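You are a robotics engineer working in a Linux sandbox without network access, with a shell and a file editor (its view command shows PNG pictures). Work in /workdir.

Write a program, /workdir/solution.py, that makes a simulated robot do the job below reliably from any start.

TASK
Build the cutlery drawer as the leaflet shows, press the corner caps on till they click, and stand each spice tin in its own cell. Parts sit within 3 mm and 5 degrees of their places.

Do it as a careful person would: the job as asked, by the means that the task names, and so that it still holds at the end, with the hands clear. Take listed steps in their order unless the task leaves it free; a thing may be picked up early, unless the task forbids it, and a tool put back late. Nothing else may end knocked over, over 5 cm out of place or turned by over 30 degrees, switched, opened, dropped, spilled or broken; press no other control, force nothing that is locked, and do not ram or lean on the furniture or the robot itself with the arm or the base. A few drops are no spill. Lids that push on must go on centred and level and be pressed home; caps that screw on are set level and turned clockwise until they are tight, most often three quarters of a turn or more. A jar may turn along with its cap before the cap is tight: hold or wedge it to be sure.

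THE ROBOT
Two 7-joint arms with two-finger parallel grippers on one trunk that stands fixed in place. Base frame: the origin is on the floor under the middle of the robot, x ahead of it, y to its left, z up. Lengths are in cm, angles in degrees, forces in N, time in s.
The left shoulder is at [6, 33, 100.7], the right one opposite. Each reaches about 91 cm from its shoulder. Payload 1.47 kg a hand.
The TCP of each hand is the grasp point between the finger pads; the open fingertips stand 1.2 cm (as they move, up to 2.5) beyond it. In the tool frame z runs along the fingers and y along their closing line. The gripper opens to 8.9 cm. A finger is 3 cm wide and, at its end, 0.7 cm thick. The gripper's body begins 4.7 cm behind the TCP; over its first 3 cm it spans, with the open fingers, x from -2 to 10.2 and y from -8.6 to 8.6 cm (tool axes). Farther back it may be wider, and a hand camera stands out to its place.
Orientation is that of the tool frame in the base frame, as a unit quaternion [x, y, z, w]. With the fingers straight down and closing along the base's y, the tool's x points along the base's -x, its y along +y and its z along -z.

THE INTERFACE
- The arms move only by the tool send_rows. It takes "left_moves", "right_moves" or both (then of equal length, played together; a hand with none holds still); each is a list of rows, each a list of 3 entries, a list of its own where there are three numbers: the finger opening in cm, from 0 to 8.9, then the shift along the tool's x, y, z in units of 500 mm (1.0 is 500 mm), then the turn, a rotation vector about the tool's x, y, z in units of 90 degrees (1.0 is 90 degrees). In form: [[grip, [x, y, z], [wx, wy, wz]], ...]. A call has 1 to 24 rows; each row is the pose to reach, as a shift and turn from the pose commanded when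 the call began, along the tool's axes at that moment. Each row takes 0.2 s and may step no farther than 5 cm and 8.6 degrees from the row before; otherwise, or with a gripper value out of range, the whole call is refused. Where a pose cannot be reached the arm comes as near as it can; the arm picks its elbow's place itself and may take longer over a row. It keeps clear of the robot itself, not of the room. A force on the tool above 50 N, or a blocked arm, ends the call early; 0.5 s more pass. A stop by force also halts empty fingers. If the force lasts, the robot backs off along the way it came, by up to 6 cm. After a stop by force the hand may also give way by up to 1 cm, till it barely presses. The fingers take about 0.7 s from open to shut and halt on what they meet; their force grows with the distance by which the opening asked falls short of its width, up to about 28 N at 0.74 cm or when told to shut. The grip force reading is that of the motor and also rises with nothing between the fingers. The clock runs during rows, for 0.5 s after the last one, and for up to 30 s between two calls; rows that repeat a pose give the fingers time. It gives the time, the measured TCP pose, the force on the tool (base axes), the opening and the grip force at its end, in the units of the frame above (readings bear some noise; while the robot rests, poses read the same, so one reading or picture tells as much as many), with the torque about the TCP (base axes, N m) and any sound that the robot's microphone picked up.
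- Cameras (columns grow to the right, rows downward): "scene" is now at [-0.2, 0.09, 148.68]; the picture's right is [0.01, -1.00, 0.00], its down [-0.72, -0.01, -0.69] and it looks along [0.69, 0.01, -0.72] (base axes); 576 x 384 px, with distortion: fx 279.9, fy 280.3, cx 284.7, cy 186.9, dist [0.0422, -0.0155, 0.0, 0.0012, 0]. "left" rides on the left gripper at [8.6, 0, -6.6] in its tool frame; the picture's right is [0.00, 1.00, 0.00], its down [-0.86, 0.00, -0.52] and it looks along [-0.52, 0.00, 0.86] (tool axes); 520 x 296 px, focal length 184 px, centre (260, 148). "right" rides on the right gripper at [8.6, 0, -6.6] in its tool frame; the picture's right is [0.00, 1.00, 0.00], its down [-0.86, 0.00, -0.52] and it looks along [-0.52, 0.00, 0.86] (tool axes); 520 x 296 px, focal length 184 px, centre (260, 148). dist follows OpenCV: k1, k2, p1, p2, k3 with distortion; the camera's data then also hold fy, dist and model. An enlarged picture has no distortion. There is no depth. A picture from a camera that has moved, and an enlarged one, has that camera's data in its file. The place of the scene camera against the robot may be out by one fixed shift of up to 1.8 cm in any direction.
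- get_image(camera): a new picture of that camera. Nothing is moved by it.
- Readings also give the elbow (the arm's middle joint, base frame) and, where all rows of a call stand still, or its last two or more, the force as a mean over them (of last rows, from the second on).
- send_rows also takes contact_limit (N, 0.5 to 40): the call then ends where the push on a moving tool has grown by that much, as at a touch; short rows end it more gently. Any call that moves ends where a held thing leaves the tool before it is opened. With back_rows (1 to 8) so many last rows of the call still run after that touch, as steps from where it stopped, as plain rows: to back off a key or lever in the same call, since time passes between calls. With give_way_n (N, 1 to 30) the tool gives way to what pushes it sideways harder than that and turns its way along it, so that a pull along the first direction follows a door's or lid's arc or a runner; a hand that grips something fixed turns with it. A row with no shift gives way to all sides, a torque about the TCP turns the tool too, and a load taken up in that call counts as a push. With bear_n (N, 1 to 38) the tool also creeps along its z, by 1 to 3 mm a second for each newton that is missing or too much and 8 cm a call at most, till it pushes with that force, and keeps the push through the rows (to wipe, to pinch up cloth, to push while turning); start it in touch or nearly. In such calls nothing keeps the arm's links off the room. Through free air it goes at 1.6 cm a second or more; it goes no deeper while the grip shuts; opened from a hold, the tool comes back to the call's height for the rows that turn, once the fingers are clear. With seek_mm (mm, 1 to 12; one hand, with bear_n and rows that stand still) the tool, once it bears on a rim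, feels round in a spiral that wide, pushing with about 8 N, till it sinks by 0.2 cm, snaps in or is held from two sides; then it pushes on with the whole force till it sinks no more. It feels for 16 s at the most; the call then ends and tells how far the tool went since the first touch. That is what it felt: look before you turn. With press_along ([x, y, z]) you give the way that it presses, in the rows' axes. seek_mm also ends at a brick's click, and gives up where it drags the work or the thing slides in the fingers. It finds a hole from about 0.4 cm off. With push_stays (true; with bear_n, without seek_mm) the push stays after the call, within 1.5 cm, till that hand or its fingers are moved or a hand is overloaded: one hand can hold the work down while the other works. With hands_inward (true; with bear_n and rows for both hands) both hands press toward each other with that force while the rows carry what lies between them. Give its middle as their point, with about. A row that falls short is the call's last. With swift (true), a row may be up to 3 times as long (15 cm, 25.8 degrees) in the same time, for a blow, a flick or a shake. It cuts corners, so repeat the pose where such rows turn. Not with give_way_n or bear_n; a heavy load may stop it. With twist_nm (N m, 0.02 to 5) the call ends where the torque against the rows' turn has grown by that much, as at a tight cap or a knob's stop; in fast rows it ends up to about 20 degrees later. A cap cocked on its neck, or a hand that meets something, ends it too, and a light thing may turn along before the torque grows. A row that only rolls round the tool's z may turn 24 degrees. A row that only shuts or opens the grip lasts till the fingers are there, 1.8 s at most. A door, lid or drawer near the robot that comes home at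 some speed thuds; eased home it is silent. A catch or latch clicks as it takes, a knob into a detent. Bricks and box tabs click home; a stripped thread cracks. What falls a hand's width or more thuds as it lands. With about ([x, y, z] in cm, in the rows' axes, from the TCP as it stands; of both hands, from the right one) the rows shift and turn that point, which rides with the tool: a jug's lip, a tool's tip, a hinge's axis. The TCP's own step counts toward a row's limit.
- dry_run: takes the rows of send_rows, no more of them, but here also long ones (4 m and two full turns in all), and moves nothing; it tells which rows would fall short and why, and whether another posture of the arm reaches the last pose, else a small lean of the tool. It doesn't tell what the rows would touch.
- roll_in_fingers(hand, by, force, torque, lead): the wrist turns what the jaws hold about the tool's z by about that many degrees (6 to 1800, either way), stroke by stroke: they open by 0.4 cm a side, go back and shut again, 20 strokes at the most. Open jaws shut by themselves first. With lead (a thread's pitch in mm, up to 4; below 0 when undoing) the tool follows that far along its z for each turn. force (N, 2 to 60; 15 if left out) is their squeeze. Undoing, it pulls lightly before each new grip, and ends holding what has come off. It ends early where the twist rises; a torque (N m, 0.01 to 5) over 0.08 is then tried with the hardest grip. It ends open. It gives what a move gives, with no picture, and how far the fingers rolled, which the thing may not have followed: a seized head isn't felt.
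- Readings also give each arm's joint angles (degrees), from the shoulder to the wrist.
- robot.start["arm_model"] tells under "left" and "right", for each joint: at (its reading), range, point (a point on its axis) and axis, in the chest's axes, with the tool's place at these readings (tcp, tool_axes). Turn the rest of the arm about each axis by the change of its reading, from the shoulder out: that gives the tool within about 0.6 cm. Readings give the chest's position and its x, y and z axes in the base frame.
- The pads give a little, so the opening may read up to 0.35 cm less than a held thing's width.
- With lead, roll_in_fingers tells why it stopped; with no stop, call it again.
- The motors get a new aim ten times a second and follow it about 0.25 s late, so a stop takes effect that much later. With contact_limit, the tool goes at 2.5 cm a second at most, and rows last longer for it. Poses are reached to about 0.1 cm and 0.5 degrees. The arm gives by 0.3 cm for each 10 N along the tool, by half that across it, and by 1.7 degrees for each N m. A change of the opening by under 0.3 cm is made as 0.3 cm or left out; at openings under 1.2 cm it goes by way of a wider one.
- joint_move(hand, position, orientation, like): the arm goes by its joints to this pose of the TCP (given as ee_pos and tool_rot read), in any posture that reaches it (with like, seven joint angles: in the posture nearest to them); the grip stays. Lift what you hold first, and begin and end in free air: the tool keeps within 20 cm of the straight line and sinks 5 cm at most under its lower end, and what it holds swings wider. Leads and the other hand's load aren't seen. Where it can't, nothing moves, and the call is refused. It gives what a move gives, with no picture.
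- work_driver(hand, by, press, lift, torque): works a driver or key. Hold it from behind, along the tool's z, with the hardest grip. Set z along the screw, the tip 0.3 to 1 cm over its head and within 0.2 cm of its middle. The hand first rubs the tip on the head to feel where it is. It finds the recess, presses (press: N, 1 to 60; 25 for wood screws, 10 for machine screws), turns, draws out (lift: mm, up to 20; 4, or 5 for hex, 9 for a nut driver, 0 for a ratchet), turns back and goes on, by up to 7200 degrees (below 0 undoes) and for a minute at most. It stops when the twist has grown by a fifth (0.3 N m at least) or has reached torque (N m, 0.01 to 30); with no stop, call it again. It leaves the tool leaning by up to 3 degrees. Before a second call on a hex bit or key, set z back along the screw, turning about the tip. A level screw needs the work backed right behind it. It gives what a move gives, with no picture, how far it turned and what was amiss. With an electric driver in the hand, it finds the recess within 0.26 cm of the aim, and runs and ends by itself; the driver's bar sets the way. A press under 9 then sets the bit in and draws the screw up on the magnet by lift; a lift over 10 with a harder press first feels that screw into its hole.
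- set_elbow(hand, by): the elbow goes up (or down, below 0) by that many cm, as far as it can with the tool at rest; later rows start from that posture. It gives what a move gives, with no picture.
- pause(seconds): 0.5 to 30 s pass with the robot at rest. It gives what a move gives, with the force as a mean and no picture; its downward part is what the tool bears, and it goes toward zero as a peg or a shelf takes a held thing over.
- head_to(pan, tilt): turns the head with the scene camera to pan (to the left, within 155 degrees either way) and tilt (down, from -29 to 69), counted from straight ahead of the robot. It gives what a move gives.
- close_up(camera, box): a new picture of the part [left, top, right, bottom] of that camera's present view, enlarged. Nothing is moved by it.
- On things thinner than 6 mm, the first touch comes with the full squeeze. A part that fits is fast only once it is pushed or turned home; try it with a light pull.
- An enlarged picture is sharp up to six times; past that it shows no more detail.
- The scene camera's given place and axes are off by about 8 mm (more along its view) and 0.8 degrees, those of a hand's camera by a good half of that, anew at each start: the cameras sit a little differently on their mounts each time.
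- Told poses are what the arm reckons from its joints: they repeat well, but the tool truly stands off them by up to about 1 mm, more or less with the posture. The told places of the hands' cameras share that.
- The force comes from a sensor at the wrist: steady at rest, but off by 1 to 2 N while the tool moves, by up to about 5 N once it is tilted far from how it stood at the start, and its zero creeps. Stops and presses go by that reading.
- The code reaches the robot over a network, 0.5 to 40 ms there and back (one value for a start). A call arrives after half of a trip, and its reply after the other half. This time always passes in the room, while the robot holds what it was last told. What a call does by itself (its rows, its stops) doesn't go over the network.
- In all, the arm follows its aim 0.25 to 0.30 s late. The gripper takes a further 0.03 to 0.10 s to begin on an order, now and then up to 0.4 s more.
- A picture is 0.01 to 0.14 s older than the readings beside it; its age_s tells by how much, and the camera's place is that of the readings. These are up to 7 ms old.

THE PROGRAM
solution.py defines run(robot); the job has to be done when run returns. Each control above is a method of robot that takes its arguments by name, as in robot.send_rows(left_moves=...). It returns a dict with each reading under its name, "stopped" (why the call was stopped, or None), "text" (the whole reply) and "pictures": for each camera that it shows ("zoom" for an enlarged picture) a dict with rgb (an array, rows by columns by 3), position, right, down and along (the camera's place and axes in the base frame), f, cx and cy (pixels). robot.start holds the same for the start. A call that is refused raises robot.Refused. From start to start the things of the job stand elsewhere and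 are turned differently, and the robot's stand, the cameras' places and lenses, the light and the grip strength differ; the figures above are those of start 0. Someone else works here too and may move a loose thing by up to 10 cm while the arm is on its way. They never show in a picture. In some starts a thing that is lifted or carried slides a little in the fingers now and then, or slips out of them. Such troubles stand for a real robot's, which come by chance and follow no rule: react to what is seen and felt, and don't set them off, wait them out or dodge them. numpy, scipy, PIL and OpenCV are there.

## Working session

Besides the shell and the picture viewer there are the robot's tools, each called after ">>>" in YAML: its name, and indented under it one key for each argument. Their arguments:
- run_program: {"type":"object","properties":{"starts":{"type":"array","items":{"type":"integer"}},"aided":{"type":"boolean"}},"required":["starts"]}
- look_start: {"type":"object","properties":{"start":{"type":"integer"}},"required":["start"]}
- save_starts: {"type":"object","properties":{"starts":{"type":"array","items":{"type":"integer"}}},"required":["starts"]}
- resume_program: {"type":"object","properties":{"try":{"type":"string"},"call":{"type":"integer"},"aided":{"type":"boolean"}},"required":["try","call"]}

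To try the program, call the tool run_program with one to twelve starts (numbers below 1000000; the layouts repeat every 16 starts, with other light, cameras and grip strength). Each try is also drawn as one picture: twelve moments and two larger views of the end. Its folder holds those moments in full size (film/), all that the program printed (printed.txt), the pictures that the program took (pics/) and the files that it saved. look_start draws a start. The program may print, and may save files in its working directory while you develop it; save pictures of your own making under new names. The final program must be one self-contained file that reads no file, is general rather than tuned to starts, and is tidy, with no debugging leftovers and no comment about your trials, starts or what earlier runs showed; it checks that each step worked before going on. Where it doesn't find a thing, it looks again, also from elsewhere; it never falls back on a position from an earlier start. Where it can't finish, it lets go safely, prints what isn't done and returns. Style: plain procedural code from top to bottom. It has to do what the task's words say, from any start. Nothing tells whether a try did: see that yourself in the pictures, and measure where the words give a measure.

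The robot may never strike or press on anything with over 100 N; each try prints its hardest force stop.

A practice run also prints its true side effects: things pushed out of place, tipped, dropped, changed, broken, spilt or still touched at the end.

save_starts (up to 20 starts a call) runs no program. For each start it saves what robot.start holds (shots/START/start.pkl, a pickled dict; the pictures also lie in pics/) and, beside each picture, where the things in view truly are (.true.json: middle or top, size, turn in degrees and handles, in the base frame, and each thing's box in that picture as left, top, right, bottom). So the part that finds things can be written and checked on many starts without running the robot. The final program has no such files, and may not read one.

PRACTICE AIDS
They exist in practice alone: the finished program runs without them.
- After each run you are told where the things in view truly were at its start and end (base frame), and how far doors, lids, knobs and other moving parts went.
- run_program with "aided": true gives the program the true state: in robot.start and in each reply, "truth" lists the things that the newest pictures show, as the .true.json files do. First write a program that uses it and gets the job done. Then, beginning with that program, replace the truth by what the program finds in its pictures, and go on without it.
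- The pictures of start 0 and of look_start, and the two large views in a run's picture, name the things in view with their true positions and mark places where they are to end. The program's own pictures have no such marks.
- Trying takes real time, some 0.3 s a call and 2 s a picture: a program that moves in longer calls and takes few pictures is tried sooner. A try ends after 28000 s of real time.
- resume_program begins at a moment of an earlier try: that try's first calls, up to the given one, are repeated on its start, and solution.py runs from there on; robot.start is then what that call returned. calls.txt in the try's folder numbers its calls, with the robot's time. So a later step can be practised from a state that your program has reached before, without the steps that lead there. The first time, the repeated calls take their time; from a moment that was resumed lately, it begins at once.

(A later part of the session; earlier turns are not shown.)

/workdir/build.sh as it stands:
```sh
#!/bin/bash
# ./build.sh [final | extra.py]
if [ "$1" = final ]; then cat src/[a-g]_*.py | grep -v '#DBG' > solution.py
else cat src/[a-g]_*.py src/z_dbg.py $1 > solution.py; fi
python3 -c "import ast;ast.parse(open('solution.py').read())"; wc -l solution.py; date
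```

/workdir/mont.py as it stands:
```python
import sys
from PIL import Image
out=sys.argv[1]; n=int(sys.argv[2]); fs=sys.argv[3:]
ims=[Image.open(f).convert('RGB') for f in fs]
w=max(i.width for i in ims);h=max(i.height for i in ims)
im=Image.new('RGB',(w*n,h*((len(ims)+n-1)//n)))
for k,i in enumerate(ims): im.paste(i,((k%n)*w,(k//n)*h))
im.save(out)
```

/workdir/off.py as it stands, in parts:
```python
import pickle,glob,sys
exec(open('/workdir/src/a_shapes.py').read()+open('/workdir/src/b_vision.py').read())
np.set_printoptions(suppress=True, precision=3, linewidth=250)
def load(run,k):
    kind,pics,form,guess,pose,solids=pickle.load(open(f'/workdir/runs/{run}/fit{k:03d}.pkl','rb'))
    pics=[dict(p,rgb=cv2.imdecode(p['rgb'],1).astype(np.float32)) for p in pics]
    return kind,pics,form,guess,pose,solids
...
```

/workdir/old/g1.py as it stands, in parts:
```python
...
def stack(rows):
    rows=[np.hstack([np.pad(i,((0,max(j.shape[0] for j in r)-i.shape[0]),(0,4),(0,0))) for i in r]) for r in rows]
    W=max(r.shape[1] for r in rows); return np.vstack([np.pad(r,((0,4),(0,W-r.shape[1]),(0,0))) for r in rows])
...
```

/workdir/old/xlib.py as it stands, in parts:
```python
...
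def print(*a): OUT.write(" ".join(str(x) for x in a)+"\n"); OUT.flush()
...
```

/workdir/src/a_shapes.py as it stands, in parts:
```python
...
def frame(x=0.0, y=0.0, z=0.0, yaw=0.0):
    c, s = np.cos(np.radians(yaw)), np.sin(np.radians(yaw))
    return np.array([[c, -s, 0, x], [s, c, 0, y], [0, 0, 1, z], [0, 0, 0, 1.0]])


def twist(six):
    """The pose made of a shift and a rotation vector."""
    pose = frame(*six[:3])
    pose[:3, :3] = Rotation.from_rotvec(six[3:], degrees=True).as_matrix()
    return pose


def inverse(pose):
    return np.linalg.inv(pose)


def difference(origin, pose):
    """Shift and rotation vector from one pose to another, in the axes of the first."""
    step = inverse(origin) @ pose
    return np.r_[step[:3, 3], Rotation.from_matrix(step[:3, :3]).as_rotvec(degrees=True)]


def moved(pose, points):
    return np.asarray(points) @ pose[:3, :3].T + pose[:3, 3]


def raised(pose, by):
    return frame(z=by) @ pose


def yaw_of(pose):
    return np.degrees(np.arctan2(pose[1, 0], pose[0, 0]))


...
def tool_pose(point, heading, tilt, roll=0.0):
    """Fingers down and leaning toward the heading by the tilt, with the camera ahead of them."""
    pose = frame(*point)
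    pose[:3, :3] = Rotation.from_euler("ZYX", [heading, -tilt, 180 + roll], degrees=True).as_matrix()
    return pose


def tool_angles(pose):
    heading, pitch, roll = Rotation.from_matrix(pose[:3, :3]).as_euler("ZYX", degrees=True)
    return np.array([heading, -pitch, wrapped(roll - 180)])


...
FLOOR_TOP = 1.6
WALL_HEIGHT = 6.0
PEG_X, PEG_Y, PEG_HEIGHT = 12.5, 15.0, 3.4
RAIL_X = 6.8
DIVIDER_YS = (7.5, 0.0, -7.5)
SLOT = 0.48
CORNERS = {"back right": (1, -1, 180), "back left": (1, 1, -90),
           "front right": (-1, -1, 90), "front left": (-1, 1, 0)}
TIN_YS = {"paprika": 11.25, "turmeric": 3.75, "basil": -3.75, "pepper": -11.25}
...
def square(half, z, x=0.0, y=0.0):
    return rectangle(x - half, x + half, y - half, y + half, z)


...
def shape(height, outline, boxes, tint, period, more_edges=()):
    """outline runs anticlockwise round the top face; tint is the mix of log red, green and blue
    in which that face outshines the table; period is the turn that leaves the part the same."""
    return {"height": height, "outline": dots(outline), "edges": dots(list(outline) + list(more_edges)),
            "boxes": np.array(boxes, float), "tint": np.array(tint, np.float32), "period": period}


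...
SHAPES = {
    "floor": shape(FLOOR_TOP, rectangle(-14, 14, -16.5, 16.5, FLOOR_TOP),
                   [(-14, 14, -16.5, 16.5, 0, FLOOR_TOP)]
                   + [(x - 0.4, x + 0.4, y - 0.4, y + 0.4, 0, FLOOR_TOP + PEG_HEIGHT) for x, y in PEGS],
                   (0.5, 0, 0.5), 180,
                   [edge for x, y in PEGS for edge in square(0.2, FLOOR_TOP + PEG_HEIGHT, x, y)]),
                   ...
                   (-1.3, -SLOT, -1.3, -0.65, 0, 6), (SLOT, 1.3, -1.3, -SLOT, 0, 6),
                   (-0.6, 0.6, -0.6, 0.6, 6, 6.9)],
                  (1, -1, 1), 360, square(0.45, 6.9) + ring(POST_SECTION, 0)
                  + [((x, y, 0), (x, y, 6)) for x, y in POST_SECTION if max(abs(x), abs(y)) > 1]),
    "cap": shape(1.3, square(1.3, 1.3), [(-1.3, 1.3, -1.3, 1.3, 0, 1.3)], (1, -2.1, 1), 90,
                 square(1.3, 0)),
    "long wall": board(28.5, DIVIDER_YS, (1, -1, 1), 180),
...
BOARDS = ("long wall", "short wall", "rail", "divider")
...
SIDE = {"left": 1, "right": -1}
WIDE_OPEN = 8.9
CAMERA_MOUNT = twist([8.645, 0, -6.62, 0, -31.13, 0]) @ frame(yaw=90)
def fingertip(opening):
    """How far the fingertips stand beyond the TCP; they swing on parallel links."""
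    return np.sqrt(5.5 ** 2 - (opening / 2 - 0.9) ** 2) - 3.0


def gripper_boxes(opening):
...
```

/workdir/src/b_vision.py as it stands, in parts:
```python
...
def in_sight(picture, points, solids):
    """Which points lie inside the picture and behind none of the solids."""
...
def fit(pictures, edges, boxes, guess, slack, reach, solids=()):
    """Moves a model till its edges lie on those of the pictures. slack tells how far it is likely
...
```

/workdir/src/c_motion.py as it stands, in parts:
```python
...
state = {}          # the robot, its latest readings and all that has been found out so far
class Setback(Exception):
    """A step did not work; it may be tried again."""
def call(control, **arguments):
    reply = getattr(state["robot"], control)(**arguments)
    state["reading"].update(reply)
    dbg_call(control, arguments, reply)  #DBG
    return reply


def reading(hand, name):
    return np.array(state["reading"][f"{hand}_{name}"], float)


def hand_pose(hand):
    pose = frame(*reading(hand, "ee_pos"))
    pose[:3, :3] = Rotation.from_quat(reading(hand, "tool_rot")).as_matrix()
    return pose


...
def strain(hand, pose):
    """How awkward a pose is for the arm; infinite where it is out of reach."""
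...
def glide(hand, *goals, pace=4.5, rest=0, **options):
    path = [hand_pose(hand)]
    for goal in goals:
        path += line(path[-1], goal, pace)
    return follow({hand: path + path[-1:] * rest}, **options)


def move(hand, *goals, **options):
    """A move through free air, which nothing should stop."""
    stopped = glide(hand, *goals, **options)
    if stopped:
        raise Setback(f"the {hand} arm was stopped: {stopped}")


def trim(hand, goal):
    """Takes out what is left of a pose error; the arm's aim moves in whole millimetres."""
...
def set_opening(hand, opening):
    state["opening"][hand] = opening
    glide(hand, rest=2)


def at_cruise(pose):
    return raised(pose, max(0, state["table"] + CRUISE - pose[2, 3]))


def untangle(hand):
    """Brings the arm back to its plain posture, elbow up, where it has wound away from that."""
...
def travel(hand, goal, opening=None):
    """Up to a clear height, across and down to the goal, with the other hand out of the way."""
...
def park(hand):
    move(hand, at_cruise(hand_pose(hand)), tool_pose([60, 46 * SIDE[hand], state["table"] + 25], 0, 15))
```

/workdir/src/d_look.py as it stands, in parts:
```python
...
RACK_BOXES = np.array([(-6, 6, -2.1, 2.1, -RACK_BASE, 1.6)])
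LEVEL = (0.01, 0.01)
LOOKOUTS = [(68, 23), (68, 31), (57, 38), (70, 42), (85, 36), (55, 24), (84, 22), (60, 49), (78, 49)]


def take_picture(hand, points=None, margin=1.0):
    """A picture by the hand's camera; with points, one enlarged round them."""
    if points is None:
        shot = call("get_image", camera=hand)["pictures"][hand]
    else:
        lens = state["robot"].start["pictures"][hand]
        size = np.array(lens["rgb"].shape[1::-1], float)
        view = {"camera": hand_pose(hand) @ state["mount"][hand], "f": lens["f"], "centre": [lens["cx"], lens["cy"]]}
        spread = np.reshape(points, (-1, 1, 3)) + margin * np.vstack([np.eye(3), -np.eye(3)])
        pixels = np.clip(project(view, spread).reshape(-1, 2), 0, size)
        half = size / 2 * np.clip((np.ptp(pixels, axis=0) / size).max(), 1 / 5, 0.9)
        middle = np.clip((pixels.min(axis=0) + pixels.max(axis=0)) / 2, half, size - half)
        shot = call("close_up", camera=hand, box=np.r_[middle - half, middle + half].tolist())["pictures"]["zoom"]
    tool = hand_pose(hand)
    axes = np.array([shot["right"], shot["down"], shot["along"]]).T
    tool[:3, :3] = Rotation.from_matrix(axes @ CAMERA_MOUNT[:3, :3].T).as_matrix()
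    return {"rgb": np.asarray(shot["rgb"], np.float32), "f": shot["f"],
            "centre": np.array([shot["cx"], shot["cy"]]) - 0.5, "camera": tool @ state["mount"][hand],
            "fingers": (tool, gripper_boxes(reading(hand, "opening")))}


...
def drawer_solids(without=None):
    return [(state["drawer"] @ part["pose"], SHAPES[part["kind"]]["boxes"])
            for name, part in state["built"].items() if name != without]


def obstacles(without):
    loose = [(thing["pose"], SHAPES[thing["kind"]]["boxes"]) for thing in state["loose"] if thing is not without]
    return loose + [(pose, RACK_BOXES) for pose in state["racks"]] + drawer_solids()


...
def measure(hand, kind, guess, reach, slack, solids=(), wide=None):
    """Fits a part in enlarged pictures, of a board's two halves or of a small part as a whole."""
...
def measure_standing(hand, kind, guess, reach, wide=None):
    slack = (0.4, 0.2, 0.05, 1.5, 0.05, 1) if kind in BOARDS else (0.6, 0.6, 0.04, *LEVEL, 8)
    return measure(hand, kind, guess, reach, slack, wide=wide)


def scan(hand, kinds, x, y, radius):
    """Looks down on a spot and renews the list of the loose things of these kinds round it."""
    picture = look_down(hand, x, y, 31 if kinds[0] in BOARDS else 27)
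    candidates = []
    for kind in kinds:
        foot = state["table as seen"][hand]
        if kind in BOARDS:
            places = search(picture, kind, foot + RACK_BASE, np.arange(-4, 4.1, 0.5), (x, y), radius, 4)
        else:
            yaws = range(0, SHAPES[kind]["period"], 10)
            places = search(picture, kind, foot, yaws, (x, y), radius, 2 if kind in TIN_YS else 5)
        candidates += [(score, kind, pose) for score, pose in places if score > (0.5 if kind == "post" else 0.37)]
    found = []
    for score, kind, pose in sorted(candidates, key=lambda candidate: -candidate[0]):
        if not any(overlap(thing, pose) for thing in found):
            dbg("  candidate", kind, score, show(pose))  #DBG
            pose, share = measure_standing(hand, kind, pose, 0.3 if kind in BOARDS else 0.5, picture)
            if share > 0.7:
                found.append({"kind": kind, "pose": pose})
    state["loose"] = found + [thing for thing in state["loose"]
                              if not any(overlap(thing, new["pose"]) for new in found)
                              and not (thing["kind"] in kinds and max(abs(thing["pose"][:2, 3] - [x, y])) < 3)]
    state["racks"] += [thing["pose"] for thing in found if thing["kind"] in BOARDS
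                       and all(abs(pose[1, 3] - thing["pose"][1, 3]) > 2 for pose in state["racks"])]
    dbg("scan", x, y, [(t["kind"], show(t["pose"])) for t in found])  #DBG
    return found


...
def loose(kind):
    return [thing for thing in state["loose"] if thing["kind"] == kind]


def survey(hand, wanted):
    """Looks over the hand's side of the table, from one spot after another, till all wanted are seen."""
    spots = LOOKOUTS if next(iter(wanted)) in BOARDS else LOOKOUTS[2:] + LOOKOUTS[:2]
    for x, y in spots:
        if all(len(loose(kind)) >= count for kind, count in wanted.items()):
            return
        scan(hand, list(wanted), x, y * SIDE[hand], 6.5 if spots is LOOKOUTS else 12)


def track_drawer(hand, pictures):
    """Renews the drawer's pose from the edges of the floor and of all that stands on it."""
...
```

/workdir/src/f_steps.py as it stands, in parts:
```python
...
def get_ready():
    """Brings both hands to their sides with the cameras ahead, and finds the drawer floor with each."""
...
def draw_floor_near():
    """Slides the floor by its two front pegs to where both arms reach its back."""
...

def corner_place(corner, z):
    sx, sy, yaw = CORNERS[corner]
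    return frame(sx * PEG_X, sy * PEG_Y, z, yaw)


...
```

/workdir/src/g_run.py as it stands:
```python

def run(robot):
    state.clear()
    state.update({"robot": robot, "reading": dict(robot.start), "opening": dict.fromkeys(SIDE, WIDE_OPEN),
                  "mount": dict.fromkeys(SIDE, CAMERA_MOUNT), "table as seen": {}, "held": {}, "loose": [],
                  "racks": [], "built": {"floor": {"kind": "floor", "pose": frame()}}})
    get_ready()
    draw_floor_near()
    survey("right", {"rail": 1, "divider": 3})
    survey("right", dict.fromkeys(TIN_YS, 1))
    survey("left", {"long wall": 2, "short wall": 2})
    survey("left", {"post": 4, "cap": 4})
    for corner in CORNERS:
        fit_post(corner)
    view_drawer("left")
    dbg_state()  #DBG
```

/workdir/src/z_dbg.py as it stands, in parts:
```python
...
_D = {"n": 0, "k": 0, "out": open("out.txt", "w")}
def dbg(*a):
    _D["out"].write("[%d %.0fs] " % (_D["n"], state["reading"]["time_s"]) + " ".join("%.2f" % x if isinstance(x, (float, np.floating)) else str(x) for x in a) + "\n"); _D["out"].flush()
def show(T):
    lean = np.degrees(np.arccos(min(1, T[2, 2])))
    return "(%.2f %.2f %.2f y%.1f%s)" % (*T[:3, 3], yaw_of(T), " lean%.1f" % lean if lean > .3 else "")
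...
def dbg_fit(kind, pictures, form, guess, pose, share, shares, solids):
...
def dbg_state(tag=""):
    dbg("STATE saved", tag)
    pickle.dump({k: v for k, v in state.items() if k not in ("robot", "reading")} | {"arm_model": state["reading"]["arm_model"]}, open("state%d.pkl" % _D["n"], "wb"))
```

```bash
cd /workdir; python3 - <<'E'
import re
def sub(f,a,b,n=1):
    s=open(f).read(); assert a in s,(f,a); open(f,'w').write(s.replace(a,b) if n==0 else s.replace(a,b,n))
A='src/a_shapes.py'
sub(A,'(-0.6, 0.6, -0.6, 0.6, 6, 6.9)','(-0.6, 0.6, -0.6, 0.6, 6, 6.6), (-0.46, 0.46, -0.46, 0.46, 6, 6.85)')
sub(A,'square(0.45, 6.9)','square(0.46, WALL_HEIGHT + STUD)')
sub(A,'''"cap": shape(1.3, square(1.3, 1.3), [(-1.3, 1.3, -1.3, 1.3, 0, 1.3)], (1, -2.1, 1), 90,
                 square(1.3, 0)),''','''"cap": shape(1.5, square(1.35, 1.5), [(-1.35, 1.35, -1.35, 1.35, 0, 1.5)], (1, -2.1, 1), 90,
                 square(1.35, 0)),''')
sub(A,'RAIL_X = 6.8\n','STUD = 0.85\nRAIL_X = 6.8\n')
sub(A,'''CORNERS = {"back right": (1, -1, 180), "back left": (1, 1, -90),
           "front right": (-1, -1, 90), "front left": (-1, 1, 0)}''','''CORNERS = {"back right": (1, -1, 180), "front right": (-1, -1, 90),
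           "front left": (-1, 1, 0), "back left": (1, 1, -90)}''')
E
cat > ed.py <<'E'
def sub(f,a,b,n=1):
    f='/workdir/src/'+f; s=open(f).read(); assert a in s,(f,a); assert n==0 or s.count(a)==1,('multiple',f,a); open(f,'w').write(s.replace(a,b))
E
cat > src/e_handle.py <<'E'


# ---------------------------------------------------------------- choosing a grip

GRIP_SPOTS = {"long wall": (0, -2, -4), "rail": (0, -2, -4, -5.5), "short wall": (0, -2, -3.5), "divider": (2.2,)}


def grip_width(kind):
    return 2 * SHAPES[kind]["outline"][:, 1].max().round(2)


def grasp(kind, heading, tilt, along):
    """The tool's pose in a part's frame; the fingers' lowest corner is at a height that suits the kind."""
    lowest = 0.3 if kind == "cap" else 6.3 if kind in TIN_YS else 3.0 if kind == "post" else 2.7
    pose = tool_pose([0, 0, 0], heading, tilt)
    pose[:3, 3] = [along - pose[0, 2], -pose[1, 2], lowest - moved(pose, [-1.5, 0, fingertip(grip_width(kind))])[2]]
    return pose


def grasps(kind):
    """All ways to hold a standing part, each with a cost. The camera must see a board's notch or end."""
    if kind in BOARDS:
        return [(abs(along) + abs(tilt - 36) / 5, grasp(kind, 0, tilt, along))
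                for along in GRIP_SPOTS[kind] for tilt in range(36, 55, 3)]
    return [(abs(tilt - 22) / 15, grasp(kind, heading, tilt, 0))
            for heading in range(0, 360, 15 if kind in TIN_YS else 90) for tilt in range(0, 71, 5)]


def clearance(pose, opening, solids):
    """The least distance between the gripper and the solids."""
    points = [np.stack(np.meshgrid(*[np.linspace(a, b, int((b - a) / 0.8) + 2) for a, b in box.reshape(3, 2)]), -1)
              for box in gripper_boxes(opening)]
    points = moved(pose, np.vstack([grid.reshape(-1, 3) for grid in points]))
    points = points[points[:, 2] < state["table"] + 12]
    least = 5.0
    for solid, boxes in solids:
        local = moved(inverse(solid), points)[:, None]
        outside = np.maximum(np.maximum(boxes[:, ::2] - local, local - boxes[:, 1::2]), 0)
        least = np.linalg.norm(outside, axis=2).min(initial=least)
    return least


def best_grip(hand, thing, start, targets, extra_costs=None):
    """The least awkward way to take a part at start and put it at one of the targets:
    (cost, grasp, target), with an infinite cost where there is none."""
    kind, options = thing["kind"], []
    for cost, grip in grasps(kind):
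        cost += strain(hand, start @ grip)
        if cost < np.inf:
            options += [(cost + strain(hand, target @ grip) + extra, grip, target)
                        for target, extra in zip(targets, extra_costs or [0] * len(targets))]
    best, solids, crowding = (np.inf, None, None), obstacles(thing), {}
    for cost, grip, target in sorted(options, key=lambda option: option[0]):
        for pose in (start @ grip, target @ grip):
            if cost < best[0]:
                key = (pose.round(1) + 0.0).tobytes()
                if key not in crowding:
                    room = clearance(pose, grip_width(kind) + 0.8, solids)
                    crowding[key] = np.inf if room < 0.1 else 12 * max(0, 0.7 - room)
                cost += crowding[key]
        if cost < best[0]:
            best = cost, grip, target
    return best


def same_places(kind, pose):
    return [pose @ frame(yaw=yaw) for yaw in range(0, 360, max(SHAPES[kind]["period"], 15))]


def plan(thing, place):
    """How to bring a part to its place in the drawer: (cost, hand, grasp, target, is it the place).
    Where one grip won't do, a post or cap is first stood in the middle of the drawer floor."""
    def direct(start):
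        targets = same_places(thing["kind"], state["drawer"] @ place)
        ways = [(*best_grip(hand, thing, start, targets), hand) for hand in SIDE]
        cost, grip, target, hand = min(ways, key=lambda way: way[0])
        return cost, hand, grip, target, True

    best = direct(thing["pose"])
    if best[0] > 12 and thing["kind"] in ("post", "cap") and not thing.get("relayed"):
        spots = [state["drawer"] @ frame(-1, 0, FLOOR_TOP, yaw) for yaw in range(0, 360, 30)]
        onward = [direct(spot)[0] + 6 for spot in spots]
        for hand in SIDE:
            cost, grip, target = best_grip(hand, thing, thing["pose"], spots, onward)
            if cost < best[0]:
                best = cost, hand, grip, target, False
    return best


# ---------------------------------------------------------------- taking and carrying

def pick(hand, thing, grip):
    """Looks once more from just above a thing, takes it and lifts it."""
    kind, width = thing["kind"], grip_width(thing["kind"])
    hover = 4.5 if kind in BOARDS or kind == "post" else 3.5
    travel(hand, raised(thing["pose"] @ grip, hover), 2.0 if kind in BOARDS else width + 2.0)
    pose, share = measure_standing(hand, kind, thing["pose"], 0.4)
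    state["loose"] = [other for other in state["loose"] if other is not thing]
    if share < 0.6:
        raise Setback(f"the {kind} is not where it was")
    goal = frame(*pose[:3, 3], yaw_of(pose)) @ grip
    if kind in BOARDS:
        goal[:2, 3] = (pose @ grip)[:2, 3]
    else:
        set_opening(hand, width + 0.8)
    trim(hand, raised(goal, hover))
    move(hand, goal, contact_limit=6, rest=1)
    trim(hand, goal)
    set_opening(hand, 0)
    if abs(reading(hand, "opening") - width + 0.1) > 0.4:
        set_opening(hand, width + 1.2)
        raise Setback(f"the fingers did not get hold of the {kind}")
    in_plane = np.array([1, 0, 1, 0, 1, 0])
    pose = inverse(grip @ twist(difference(goal, hand_pose(hand)) * in_plane))
    held = state["held"][hand] = {"kind": kind, "pose": pose, "as seen": pose, "bias": frame()}
    check_hold(hand)
    held["bias"] = twist(difference(held["as seen"] @ inverse(pose), frame()) * in_plane)
    held["pose"] = held["bias"] @ held["as seen"]
    dbg("picked", kind, reading(hand, "opening"), reading(hand, "gripper_force"))  #DBG
    move(hand, raised(hand_pose(hand), 3), pace=1.0)


def check_hold(hand):
    """Renews the pose of the held part in the fingers, where it may have slid."""
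    held, tool = state["held"][hand], hand_pose(hand)
    form, seen = SHAPES[held["kind"]], held["as seen"]
    if reading(hand, "opening") < grip_width(held["kind"]) - 0.5:
        raise Setback(f"the {held['kind']} has left the fingers")
    edges = np.c_[moved(seen, form["edges"][:, :3]), form["edges"][:, 3:] @ seen[:3, :3].T]
    picture = take_picture(hand, moved(tool, edges[:, :3]), 0.8)
    tool = picture["fingers"][0]
    edges = edges[in_sight(picture, moved(tool, edges[:, :3]), [(tool @ seen, form["boxes"])])]
    pose, share = fit([picture], edges, [], tool, (0.3, 0.05, 0.3, 0.2, 2, 0.3), 0.4)
    dbg_fit("held " + held["kind"], [picture], {"edges": edges, "boxes": []}, tool, pose, share, [], [])  #DBG
    held["as seen"] = inverse(tool) @ pose @ seen
    held["pose"] = held["bias"] @ held["as seen"]


def tool_for(hand, target):
    return target @ inverse(state["held"][hand]["pose"])


def release(hand):
    held = state["held"].pop(hand)
    set_opening(hand, max(grip_width(held["kind"]) + 0.8, 2.0))
    move(hand, raised(hand_pose(hand), 4.5), pace=1.5, rest=3)


def gap_to(hand, target):
    return hand_pose(hand)[2, 3] - tool_for(hand, target)[2, 3]


def lower(hand, target, height, **options):
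    """Moves the held part straight down to a height over the target."""
    return glide(hand, raised(hand_pose(hand), round(height - gap_to(hand, target), 1)), **options)


def set_down(hand, target, force):
    """Lowers the held part till it bears on something. Tells how far above the target it then is."""
    if gap_to(hand, target) < 0.6 or not lower(hand, target, 0.5, pace=0.35, contact_limit=force):
        lower(hand, target, -0.3 - 0.035 * force, pace=0.1, contact_limit=force)
    dbg("set_down", gap_to(hand, target), reading(hand, "wrist_force"))  #DBG
    return gap_to(hand, target)
E
python3 - <<'E'
s=open('/workdir/src/f_steps.py').read()
s=s[:s.index('def corner_place')]
s+='''def leaflet():
    """The leaflet's steps in their order: a name, the kind of part and its place on the drawer floor."""
    def corners(kind, z):
        return [(f"{name} {kind}", kind, frame(sx * PEG_X, sy * PEG_Y, z, yaw))
                for name, (sx, sy, yaw) in CORNERS.items()]

    return (corners("post", FLOOR_TOP)
            + [("back wall", "long wall", frame(PEG_X, 0, FLOOR_TOP, -90)),
               ("front wall", "long wall", frame(-PEG_X, 0, FLOOR_TOP, -90)),
               ("right wall", "short wall", frame(0, -PEG_Y, FLOOR_TOP)),
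               ("left wall", "short wall", frame(0, PEG_Y, FLOOR_TOP))]
            + corners("cap", FLOOR_TOP + WALL_HEIGHT)
            + [("cross rail", "rail", frame(RAIL_X, 0, FLOOR_TOP, 90))]
            + [(f"{name} divider", "divider", frame(0, y, FLOOR_TOP))
               for name, y in zip(("left", "middle", "right"), DIVIDER_YS)]
            + [(f"{kind} tin", kind, frame((RAIL_X + PEG_X) / 2, y, FLOOR_TOP)) for kind, y in TIN_YS.items()])


def choose(kind, place):
    """The loose part of a kind that is handiest for a place, freshly seen with its neighbours."""
    finder, kinds = next((hand, kinds) for hand, kinds in STORES if kind in kinds)
    survey(finder, kinds, {kind: 1})
    if not loose(kind):
        raise Setback(f"no {kind} was found")
    thing = min(loose(kind), key=lambda thing: plan(thing, place)[0] - 100 * thing.get("relayed", 0))
    if thing.get("relayed") or kind in BOARDS:
        return thing
    spot = thing["pose"][:2, 3]
    found = [other for other in scan(finder, kinds, *spot, 11) if other["kind"] == kind]
    if not found:
        raise Setback(f"the {kind} is not where it was")
    return min(found, key=lambda other: np.linalg.norm(other["pose"][:2, 3] - spot))


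def fetch(kind, place):
    """Takes a part with a grip that serves for its place."""
    thing = choose(kind, place)
    while True:
        cost, hand, grip, target, final = plan(thing, place)
        if cost == np.inf:
            raise Setback(f"no grip reaches the {kind}")
        dbg("plan", kind, show(thing["pose"]), cost, hand, grip[0, 3], tool_angles(thing["pose"] @ grip), tool_angles(target @ grip), final)  #DBG
        untangle(hand)
        pick(hand, thing, grip)
        if final:
            state["held"][hand]["place"] = inverse(state["drawer"]) @ target
            return hand
        travel(hand, raised(tool_for(hand, target), 2))
        check_hold(hand)
        trim(hand, raised(tool_for(hand, target), 2))
        set_down(hand, target, 4)
        release(hand)
        thing = {"kind": kind, "pose": target, "relayed": True}
        state["loose"].append(thing)


def line_up(hand, place, height):
    """Carries the held part over its place, measures both there and brings it to a height over it."""
    kind, target = state["held"][hand]["kind"], state["drawer"] @ place
    if kind in BOARDS:
        lookout = raised(tool_for(hand, target), height + 3)
        if hand_pose(hand)[2, 3] < lookout[2, 3] - 4:
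            middle = at_cruise(lookout)
            middle[0, 3] = min(lookout[0, 3], state["drawer"][0, 3] + 2)
            travel(hand, middle)
    else:
        lookout = raised(tool_for(hand, target), height + 1)
        lookout[:3, 3] -= moved(frame(yaw=yaw_of(lookout)), [4.5, 0, 0])
    travel(hand, lookout)
    check_hold(hand)
    ahead = moved(target, [SHAPES[kind]["outline"][:, 0].max() * (kind in BOARDS), 0, height - 1])
    track_drawer(hand, [take_picture(hand), take_picture(hand, ahead, 4.0)])
    target = state["drawer"] @ place
    move(hand, raised(tool_for(hand, target), height + 1), raised(tool_for(hand, target), height), rest=3)
    trim(hand, raised(tool_for(hand, target), height))
    dbg("lined up", difference(raised(target, height), hand_pose(hand) @ state["held"][hand]["pose"]))  #DBG
    return target


def confirm(hand, name, kind, place):
    """Measures a part in the drawer and enters it as built."""
    slack = (0.15, 0.1, 0.05, 0.1, 0.1, 0.3) if kind in BOARDS else (0.2, 0.2, 0.1, 0.1, 0.1, 4)
    pose, share = measure(hand, kind, state["drawer"] @ place, 0.3, slack, drawer_solids(name))
    state["built"][name] = {"kind": kind, "pose": inverse(state["drawer"]) @ pose}
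    dbg("confirm", name, difference(state["drawer"] @ place, pose), share)  #DBG


def fit_post(hand, place):
    target = line_up(hand, place, PEG_HEIGHT + 0.5)
    gap = set_down(hand, target, 8)
    if gap < PEG_HEIGHT - 1:
        gap = set_down(hand, target, 20)
    if gap > 0.25:
        raise Setback("the post does not go down its peg")
    release(hand)


def load_on(hand, target):
    """The upward push on a held board and the torque that would lift its far end."""
    return np.array([reading(hand, "wrist_force")[2], -reading(hand, "wrist_torque") @ target[:3, 1]])


def ease_in(hand, target, height, ways):
    """Takes a held board just past a height where it has to enter a gap, and wriggles it if it bears there."""
    if gap_to(hand, target) > height + 0.45 and lower(hand, target, height + 0.35, pace=0.35, contact_limit=5, rest=3):
        raise Setback("the board jams on its way down")
    free = load_on(hand, target)
    lower(hand, target, height - 0.3, pace=0.25, rest=3)
    half = SHAPES[state["held"][hand]["kind"]]["outline"][:, 0].max()
    for width in (0.15, 0.25, 0.25, 0.35, 0.35, None):
        push, torque = load_on(hand, target) - free
        dbg("   ease", height, width, push, torque, gap_to(hand, target))  #DBG
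        if push < 2.5 and abs(torque) < 0.1:
            return
        if width is None:
            raise Setback("the board does not enter its slots")
        now = hand_pose(hand)
        board_now = now @ state["held"][hand]["pose"]
        pivot = board_now @ frame(-half * np.sign(torque))
        steps = {"along": [width, 0, 0, 0],
                 "across": [0, width, 0, 0] if abs(torque) < 0.04 * push else [0, 0, 0, np.degrees(width / half / 2)]}
        move(hand, *[pivot @ frame(*side * np.array(steps[way])) @ inverse(pivot) @ now
                     for way in ways for side in (1, 1, 0, -1, -1, 0)], rest=3)


def fit_board(hand, place):
    kind = state["held"][hand]["kind"]
    target = line_up(hand, place, WALL_HEIGHT + 1.3)
    for height, ways in BOARD_GAPS[kind]:
        ease_in(hand, target, height, ways)
    if set_down(hand, target, 8) > 0.25:
        raise Setback("the board does not go all the way down")
    release(hand)


def fit_cap(hand, place):
    target = line_up(hand, place, STUD + 0.5)
    if set_down(hand, target, 4) > STUD - 0.15:
        raise Setback("the cap does not go over its stud")
    set_down(hand, target, 38)
    release(hand)


def fit_tin(hand, place):
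    target = line_up(hand, place, WALL_HEIGHT + 1.5)
    if set_down(hand, target, 5) > 0.4:
        raise Setback("the tin does not go down into its cell")
    release(hand)


WALL_GAPS = [(WALL_HEIGHT, ("across", "along"))]
BOARD_GAPS = {"long wall": WALL_GAPS, "short wall": WALL_GAPS,
              "rail": [(WALL_HEIGHT, ("along",)), (1.9, ("across",))],
              "divider": [(WALL_HEIGHT, ("along",)), (2.9, ("across",)), (1.9, ("across",))]}


def do_step(name, kind, place):
    hand = next(iter(state["held"]), None) or fetch(kind, place)
    place = state["held"][hand]["place"]
    (fit_post if kind == "post" else fit_cap if kind == "cap" else fit_board if kind in BOARDS else fit_tin)(hand, place)
    set_opening(hand, grip_width(kind) + 2.4)
    confirm(hand, name, kind, place)


def recover():
    for hand in SIDE:
        if hand in state["held"] and reading(hand, "opening") < grip_width(state["held"][hand]["kind"]) - 0.5:
            del state["held"][hand]
            dbg("DROPPED")  #DBG
        glide(hand, at_cruise(hand_pose(hand)), pace=1.5)
'''
open('/workdir/src/f_steps.py','w').write(s)
from ed import sub
sub('d_look.py','''def survey(hand, wanted):
    """Looks over the hand's side of the table, from one spot after another, till all wanted are seen."""
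    spots = LOOKOUTS if next(iter(wanted)) in BOARDS else LOOKOUTS[2:] + LOOKOUTS[:2]''','''def survey(hand, kinds, wanted):
    """Looks over the hand's side of the table, from one spot after another, till all wanted are seen."""
    spots = LOOKOUTS if kinds[0] in BOARDS else LOOKOUTS[2:] + LOOKOUTS[:2]''')
sub('d_look.py','scan(hand, list(wanted), x','scan(hand, kinds, x')
sub('d_look.py','LEVEL = (0.01, 0.01)\n','''LEVEL = (0.01, 0.01)
STORES = [("right", ("rail", "divider")), ("right", tuple(TIN_YS)),
          ("left", ("long wall", "short wall")), ("left", ("post", "cap"))]
''')
open('/workdir/src/g_run.py','w').write('''

def run(robot):
    state.clear()
    state.update({"robot": robot, "reading": dict(robot.start), "opening": dict.fromkeys(SIDE, WIDE_OPEN),
                  "mount": dict.fromkeys(SIDE, CAMERA_MOUNT), "table as seen": {}, "held": {}, "loose": [],
                  "racks": [], "built": {"floor": {"kind": "floor", "pose": frame()}}})
    steps = leaflet()
    if not dbg_resume():
        get_ready()
        draw_floor_near()
        for hand, kinds in STORES:
            survey(hand, kinds, {kind: sum(step[1] == kind for step in steps) for kind in kinds})
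        dbg_leaflet()  #DBG
    for name, kind, place in steps:
        for attempt in range(3):
            if name not in state["built"]:
                dbg_state(name)  #DBG
                try:
                    do_step(name, kind, place)
                except Setback as trouble:
                    print(f"{name}: {trouble}")
                    dbg("SETBACK", name, trouble)  #DBG
                    recover()
        if name not in state["built"]:
            return
    for hand in SIDE:
        park(hand)
''')
open('/workdir/src/z_dbg.py','a').write('''
RESUME = None
def dbg_resume():
    if not RESUME: return False
    old = pickle.load(open("/workdir/runs/%s/state%d.pkl" % RESUME, "rb")); _D["n"] = RESUME[1]
    state["reading"]["arm_model"] = old.pop("arm_model"); state.update(old)
    return True
def dbg_leaflet():
    z = call("close_up", camera="scene", box=[180, 40, 396, 184])["pictures"]["zoom"]
    cv2.imwrite("leaflet.png", np.asarray(z["rgb"], np.uint8)[..., ::-1])
''')
sub('d_look.py','lens = state["robot"].start["pictures"][hand]','lens = state["lens"][hand]')
sub('g_run.py','"racks": [],','"lens": robot.start.get("pictures"), "racks": [],')
E
./build.sh
```

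```text
1100 solution.py
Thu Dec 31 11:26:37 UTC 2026
```

>>> run_program:
  starts: [3]

```text
start 3: the program ran to its end; ended at 333 s after 267 calls; force stops 0; side effects: none; picture: runs/010_start3/film.png
truly, at the start (base frame, cm): drawer floor middle [65.8, -1.4, 76.5], turned -87.0 degrees; corner post middle [53.5, 31.8, 77.4], turned -58.0 degrees; corner post middle [65.6, 38.0, 77.4], turned -78.0 degrees; corner post middle [76.9, 36.6, 77.4], turned -112.0 degrees; corner post middle [84.7, 38.4, 77.4], turned -114.0 degrees; long drawer wall middle [69.5, 20.2, 77.4], turned 0.0 degrees; short drawer wall middle [69.5, 28.2, 77.4], turned 0.0 degrees; long drawer wall middle [69.5, 24.2, 77.4], turned 0.0 degrees; short drawer wall middle [69.5, 32.2, 77.4], turned 0.0 degrees; oak cross rail middle [69.5, -22.2, 77.4], turned 0.0 degrees; oak divider middle [69.5, -26.2, 77.4], turned 0.0 degrees; oak divider middle [69.5, -30.2, 77.4], turned 0.0 degrees; oak divider middle [69.5, -34.2, 77.4], turned 0.0 degrees; paprika tin middle [71.5, -44.0, 78.0], turned -89.0 degrees; turmeric tin middle [56.0, -42.8, 78.0], turned -114.0 degrees; basil tin middle [78.5, -40.3, 78.0], turned -109.0 degrees
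truly, at the end (base frame, cm): drawer floor middle [64.6, -1.4, 76.5], turned -81.0 degrees; corner post middle [54.6, -18.2, 79.0], turned 9.0 degrees; corner post middle [79.3, -14.2, 79.0], turned 99.0 degrees; corner post middle [50.0, 11.5, 79.0], turned -81.0 degrees; corner post middle [74.7, 15.4, 79.0], turned -171.0 degrees; long drawer wall middle [69.5, 20.2, 77.4], turned 0.0 degrees; short drawer wall middle [69.5, 28.2, 77.4], turned 0.0 degrees; long drawer wall middle [69.5, 24.2, 77.4], turned 0.0 degrees; short drawer wall middle [69.5, 32.2, 77.4], turned 0.0 degrees; oak cross rail middle [69.5, -22.2, 77.4], turned 0.0 degrees; oak divider middle [69.5, -26.2, 77.4], turned 0.0 degrees; oak divider middle [69.5, -30.2, 77.4], turned 0.0 degrees; oak divider middle [69.5, -34.2, 77.4], turned 0.0 degrees; paprika tin middle [71.5, -44.0, 78.0], turned -89.0 degrees; turmeric tin middle [56.0, -42.8, 78.0], turned -114.0 degrees; basil tin middle [78.5, -40.3, 78.0], turned -109.0 degrees
front right post: the post does not go down its peg
front right post: the post does not go down its peg
back wall: no grip reaches the long wall
back wall: no grip reaches the long wall
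back wall: no grip reaches the long wall
```

```bash
cd /workdir; cat > lg.sh <<'E'
#!/bin/bash
# lg.sh RUN [from to] : short log, or full log between call numbers
f=$(ls -d runs/$1* | head -1)/out.txt
if [ -z "$2" ]; then grep -v ' > \|colour\|candidate\|fit#\|STATE\|changed by as much\|scan \|joint_move' $f | cut -c1-200
else awk -v a=$2 -v b=$3 '{n=substr($1,2)+0; if(n>=a&&n<=b)print}' $f | grep -v colour | sed 's/the force on the tool changed by as much as was asked; the commanded pose now lies on the row.s line, as far along as the tool got/TOUCH/; s/  */ /g' | cut -c1-220; fi
E
chmod +x lg.sh; ./lg.sh 010; grep 'fit#.*\(held\|drawer\)' runs/010_start3/out.txt | cut -c1-200
```

```text
[6 15s] floor 0.73 (66.01 -0.90 72.85 y3.8) 0.98
[18 32s] calibrate left [ 0.5   0.22 -1.13 -0.08  0.14  0.08 65.78 -1.5  73.96  3.68] 0.09 6
[31 54s] calibrate right [-0.27  0.07  0.05 -0.3   0.01  0.11 65.83 -1.37 74.03  3.75] 0.11 6
[114 118s] plan post (65.59 37.97 73.94 y12.2) 6.95 left -0.26 [12.22 15.    0.  ] [-81.07  15.     0.  ] False
[121 127s] picked post 2.59 27.7
[129 141s] set_down 0.13 [ 0.  -0.1  0.5]
[131 144s] plan post (63.58 -1.48 75.64 y-81.1) 0.49 right 0.42 [98.93 25.   -0.  ] [ 8.93 25.    0.  ] True
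[141 161s] picked post 2.59 27.4
[148 169s] lined up [-0.06 -0.    0.02 -0.2   0.12 -0.04]
[150 175s] set_down 0.04 [1.4 0.6 0.2]
[151 178s] set_down 0.02 [-2.2 -0.3 10.9]
[155 183s] confirm back right post [-0.1  -0.06  0.09  0.   -0.01  0.32] 0.94
[159 189s] plan post (53.52 31.78 73.94 y31.6) 2.68 left 0.00 [-58.4  20.   -0. ] [ 8.9 20.   0. ] True
[171 208s] picked post 2.59 28.7
[180 219s] lined up [-0.06 -0.02  0.02 -0.12 -0.06  0.03]
[181 220s] set_down 3.15 [-0.5  0.4 -0.4]
[181 220s] SETBACK front right post the post does not go down its peg
[189 228s] lined up [-0.   -0.07 -0.02 -0.1  -0.16  0.07]
[190 230s] set_down 3.04 [-0.2  0.5 -0.6]
[190 230s] SETBACK front right post the post does not go down its peg
[200 240s] lined up [ 0.02 -0.02 -0.   -0.05  0.21  0.04]
[202 246s] set_down -0.02 [-2.4  2.8  6.5]
[203 249s] set_down -0.01 [-8.1  8.3 19.4]
[207 253s] confirm front right post [-0.07  0.03 -0.03 -0.05 -0.04  0.05] 1.00
[214 259s] plan post (76.91 36.55 73.94 y-21.4) 2.67 left -0.26 [-21.45  15.    -0.  ] [ 9.07 15.    0.  ] True
[222 269s] picked post 2.59 28.4
[230 279s] lined up [ 0.   -0.08 -0.03 -0.22 -0.2   0.07]
[232 284s] set_down 0.16 [ 0.1  0.  -0.5]
[233 287s] set_down 0.15 [-1.   0.5  1.3]
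[237 291s] confirm front left post [-0.07 -0.09 -0.01 -0.06 -0.02  0.27] 0.97
[241 296s] plan post (84.66 38.36 73.94 y-24.6) 2.01 left -0.64 [-24.62  40.    -0.  ] [-80.97  40.     0.  ] True
[247 304s] picked post 2.59 27.8
[254 313s] lined up [-0.04  0.01 -0.03  0.05  0.18  0.21]
[256 319s] set_down 0.10 [ 0.3 -0.7  0.6]
[257 322s] set_down 0.08 [-6.7  2.  15.6]
[261 326s] confirm back left post [-0.09  0.04 -0.09 -0.06  0.05  1.04] 0.94
[261 326s] SETBACK back wall no grip reaches the long wall
[263 329s] SETBACK back wall no grip reaches the long wall
[265 331s] SETBACK back wall no grip reaches the long wall
[36 65s]    fit#1 drawer (65.82 -1.31 74.03 y3.8) d [-0.01  0.06  0.   -0.   -0.    0.05] 1.00 []
[49 89s]    fit#2 drawer (64.57 -1.32 74.04 y8.9) d [ 0.05 -0.03  0.01  0.   -0.   -0.11] 0.99 []
[121 127s]    fit#36 held post (65.11 37.76 79.59 y11.9 lean163.4) d [-0.18  0.02  0.12  0.04  1.47  0.07] 0.57 []
[125 135s]    fit#37 held post (63.52 -1.31 83.78 y-80.6 lean165.3) d [ 0.18  0.02 -0.2   0.15 -0.63 -0.13] 0.72 []
[141 161s]    fit#39 held post (63.75 -1.94 81.55 y98.5 lean154.3) d [-0.   -0.02 -0.01  0.05  0.73 -0.11] 0.81 []
[145 168s]    fit#40 held post (74.33 -14.96 86.45 y8.9 lean155.0) d [ 0.01 -0.01 -0.04  0.02  0.16 -0.01] 0.79 []
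[147 168s]    fit#41 drawer (64.49 -1.38 74.03 y8.9) d [-0.09 -0.05 -0.    0.    0.   -0.03] 1.00 []
[171 208s]    fit#45 held post (53.27 32.09 79.79 y-58.4 lean159.4) d [ 0.    0.03 -0.07 -0.14  0.82 -0.13] 0.64 []
[176 216s]    fit#46 held post (49.86 -18.82 86.48 y9.1 lean160.1) d [ 0.03  0.   -0.05 -0.04  0.07 -0.08] 0.70 []
[178 216s]    fit#47 drawer (64.52 -1.37 73.96 y9.0) d [ 0.03  0.01 -0.    0.   -0.    0.11] 1.00 []
[186 226s]    fit#48 held post (49.70 -18.82 86.23 y8.7 lean160.5) d [-0.02 -0.    0.02  0.1  -0.02  0.03] 0.73 []
[188 226s]    fit#49 drawer (64.54 -1.37 73.96 y9.0) d [ 0.02 -0.    0.    0.   -0.   -0.03] 1.00 []
[195 236s]    fit#50 held post (49.77 -18.86 86.20 y8.8 lean160.4) d [ 0.01  0.   -0.01  0.1  -0.01  0.01] 0.85 []
[197 236s]    fit#51 drawer (64.52 -1.34 73.96 y9.1) d [-0.01  0.03 -0.    0.   -0.    0.08] 1.00 []
[222 269s]    fit#58 held post (76.51 36.72 79.50 y-21.5 lean163.8) d [-0.17  0.01  0.16 -0.03  1.04 -0.  ] 0.83 []
[225 275s]    fit#59 held post (45.10 10.83 86.18 y8.7 lean164.6) d [ 0.05  0.01 -0.12  0.07  0.35  0.02] 0.75 []
[227 275s]    fit#60 drawer (64.67 -1.37 73.96 y9.0) d [ 0.15 -0.06 -0.   -0.   -0.   -0.04] 1.00 []
[247 304s]    fit#64 held post (84.02 38.64 79.73 y-24.1 lean140.8) d [-0.06  0.01  0.07 -0.03 -0.61 -0.2 ] 0.72 []
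[250 310s]    fit#65 held post (73.88 20.46 86.43 y-81.0 lean140.1) d [ 0.08  0.02 -0.08  0.    0.15 -0.26] 0.83 []
[252 310s]    fit#66 drawer (64.62 -1.47 73.97 y9.0) d [-0.07 -0.08  0.01  0.    0.   -0.06] 0.96 []
```

```bash
cd /workdir; ./lg.sh 010 176 204; ./lg.sh 010 228 234; cd runs/010_start3; python3 ../../mont.py ../../m1.png 3 fit036.jpg fit037.jpg fit045.jpg fit046.jpg fit058.jpg fit059.jpg fit064.jpg fit065.jpg leaflet.png
```

```text
[176 216s] fit#46 held post (49.86 -18.82 86.48 y9.1 lean160.1) d [ 0.03 0. -0.05 -0.04 0.07 -0.08] 0.70 []
[178 216s] fit#47 drawer (64.52 -1.37 73.96 y9.0) d [ 0.03 0.01 -0. 0. -0. 0.11] 1.00 []
[179 218s] > left 5 [ 54.24 -18.09 85.21] [ 8.79 19.89 0.32] 2.59 [-0.4, 0.4, -0.7] [-0.05, -0.09, -0.04] [ 42 47 14 72 -33 56 77]
[180 219s] > left 2 [ 54.25 -18.22 85.21] [ 8.79 19.89 0.32] 2.59 [-0.3, 0.3, -0.8] [-0.04, -0.08, -0.03] [ 42 47 14 71 -33 57 77]
[180 219s] lined up [-0.06 -0.02 0.02 -0.12 -0.06 0.03]
[181 220s] ! send_rows ["stopped in row 5 (left hand): TOUCH"]
[181 220s] > left 11 [ 54.28 -18.25 84.44] [ 8.82 19.88 0.2 ] 2.59 [-0.5, 0.4, -0.4] [-0.04, -0.06, -0.04] [ 43 48 14 71 -34 56 78]
[181 220s] set_down 3.15 [-0.5 0.4 -0.4]
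[181 220s] SETBACK front right post the post does not go down its peg
[182 222s] > left 6 [ 54.26 -18.3 91.53] [ 8.67 19.89 0.34] 2.59 [-0.1, 0.4, -0.8] [-0.04, -0.06, -0.04] [ 43 44 14 66 -31 64 74]
[183 223s] > right 1 [ 59.98 -46. 99.02] [ 0.02 15.06 -0.12] 5.04 [0.9, 0.0, -0.3] [0.0, 0.11, 0.01] [-67 9 55 112 -5 49 -11]
[183 223s] STATE saved front right post
[184 224s] > right 2 [ 59.98 -46. 99.02] [ 0.02 15.06 -0.12] 5.04 [0.9, -0.1, -0.3] [0.0, 0.12, 0.01] [-67 9 55 112 -5 49 -11]
[185 226s] > left 10 [ 49.71 -18.82 86.26] [ 8.68 19.53 0.25] 2.59 [-0.1, 0.2, -0.6] [-0.03, -0.04, -0.03] [ 45 42 14 79 -33 56 81]
[186 226s] fit#48 held post (49.70 -18.82 86.23 y8.7 lean160.5) d [-0.02 -0. 0.02 0.1 -0.02 0.03] 0.73 []
[188 226s] fit#49 drawer (64.54 -1.37 73.96 y9.0) d [ 0.02 -0. 0. 0. -0. -0.03] 1.00 []
[189 228s] > left 7 [ 54.31 -18.16 85.2 ] [ 8.79 19.89 0.32] 2.59 [-0.4, 0.3, -0.6] [-0.02, -0.09, -0.03] [ 43 47 12 71 -32 56 77]
[189 228s] lined up [-0. -0.07 -0.02 -0.1 -0.16 0.07]
[190 230s] ! send_rows ["stopped in row 7 (left hand): TOUCH"]
[190 230s] > left 11 [ 54.23 -18.26 84.36] [ 8.79 19.89 0.32] 2.59 [-0.2, 0.5, -0.6] [-0.06, -0.05, -0.04] [ 44 48 12 71 -32 56 77]
[190 230s] set_down 3.04 [-0.2 0.5 -0.6]
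[190 230s] SETBACK front right post the post does not go down its peg
[191 232s] > left 6 [ 54.29 -18.14 91.55] [ 8.67 19.89 0.34] 2.59 [0.1, 0.5, -1.0] [-0.07, -0.04, -0.05] [ 44 44 13 67 -30 64 73]
[192 233s] > right 1 [ 59.98 -45.99 99.02] [ 0.02 15.06 -0.12] 5.04 [0.7, 0.3, -0.3] [-0.05, 0.08, 0.0] [-67 9 55 112 -5 49 -11]
[192 233s] STATE saved front right post
[193 234s] > right 2 [ 59.98 -46. 99.02] [ 0.02 15.06 -0.12] 5.04 [0.5, 0.0, -0.2] [0.0, 0.07, 0.01] [-67 9 55 112 -5 49 -11]
[194 236s] > left 10 [ 49.77 -18.86 86.19] [ 8.81 19.66 0.22] 2.59 [-0.2, 0.3, -0.6] [-0.04, -0.06, -0.03] [ 46 42 12 79 -32 56 81]
[195 236s] fit#50 held post (49.77 -18.86 86.20 y8.8 lean160.4) d [ 0.01 0. -0.01 0.1 -0.01 0.01] 0.85 []
[197 236s] fit#51 drawer (64.52 -1.34 73.96 y9.1) d [-0.01 0.03 -0. 0. -0. 0.08] 1.00 []
[198 238s] > left 7 [ 54.25 -18.07 85.23] [ 9. 19.86 -0.18] 2.59 [-0.5, 0.4, -0.7] [-0.04, -0.1, -0.03] [ 44 46 11 72 -31 55 77]
[199 239s] > left 2 [ 54.27 -18.22 85.19] [ 9. 19.86 -0.18] 2.59 [-0.3, 0.4, -0.8] [-0.04, -0.08, -0.03] [ 44 47 11 72 -31 55 77]
[200 240s] > left 2 [ 54.26 -18.09 85.2 ] [ 9. 19.86 -0.18] 2.59 [-0.2, 0.4, -0.7] [-0.04, -0.07, -0.03] [ 44 47 11 72 -31 55 77]
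[200 240s] lined up [ 0.02 -0.02 -0. -0.05 0.21 0.04]
[201 243s] > left 11 [ 54.24 -18.12 81.82] [ 9. 19.86 -0.18] 2.59 [-0.3, -0.2, -0.5] [-0.02, -0.04, -0.02] [ 44 49 10 73 -32 52 78]
[202 246s] > left 12 [ 54.23 -18.15 81.28] [ 8.98 19.75 -0.05] 2.59 [-2.4, 2.8, 6.5] [0.19, 0.16, -0.05] [ 44 50 10 73 -32 52 78]
[202 246s] set_down -0.02 [-2.4 2.8 6.5]
[203 249s] > left 11 [ 54.27 -18.25 81.29] [ 9.12 20.08 -0.22] 2.59 [-8.1, 8.3, 19.4] [0.3, 0.28, -0.02] [ 44 50 10 73 -32 51 78]
[203 249s] set_down -0.01 [-8.1 8.3 19.4]
[204 250s] > left 2 [ 54.28 -18.23 81.29] [ 9.12 19.97 -0.21] 3.38 [-0.3, 0.4, -0.3] [-0.05, -0.07, -0.03] [ 44 50 10 73 -32 51 78]
[228 277s] > left 7 [49.7 11.4 85.16] [ 9.18 14.97 -0.28] 2.59 [0.0, 0.2, -0.6] [-0.02, -0.02, -0.02] [ -1 8 29 133 -25 30 58]
[229 278s] > left 2 [49.68 11.53 85.05] [ 9.18 14.97 -0.28] 2.59 [0.0, 0.3, -0.7] [-0.03, -0.02, -0.02] [ -1 8 29 133 -25 30 58]
[230 279s] > left 2 [49.69 11.4 85.04] [ 9.18 14.97 -0.28] 2.59 [0.0, 0.1, -0.5] [0.0, -0.03, -0.01] [ -1 8 29 133 -25 30 58]
[230 279s] lined up [ 0. -0.08 -0.03 -0.22 -0.2 0.07]
[231 282s] > left 11 [49.71 11.46 81.64] [ 9.3 14.86 -0.29] 2.59 [-0.1, 0.1, -0.7] [0.0, -0.04, -0.01] [ -2 13 30 134 -35 26 65]
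[232 284s] ! send_rows ["stopped in row 8 (left hand): TOUCH"]
[232 284s] > left 11 [49.7 11.43 81.34] [ 9.18 14.86 -0.27] 2.59 [0.1, 0.0, -0.5] [0.01, -0.01, -0.01] [ -2 14 29 133 -36 26 66]
[232 284s] set_down 0.16 [ 0.1 0. -0.5]
[233 287s] ! send_rows ["stopped in row 12 (left hand): TOUCH"]
[233 287s] > left 14 [49.69 11.39 81.33] [ 9.15 15.1 -0.06] 2.59 [-1.0, 0.5, 1.3] [0.02, -0.01, -0.01] [ -2 14 29 133 -36 26 66]
[233 287s] set_down 0.15 [-1. 0.5 1.3]
[234 288s] > left 2 [49.6 11.4 81.33] [ 9.16 14.98 -0.16] 3.46 [0.0, 0.2, -0.1] [-0.01, -0.03, -0.02] [ -2 14 29 134 -36 26 66]
```

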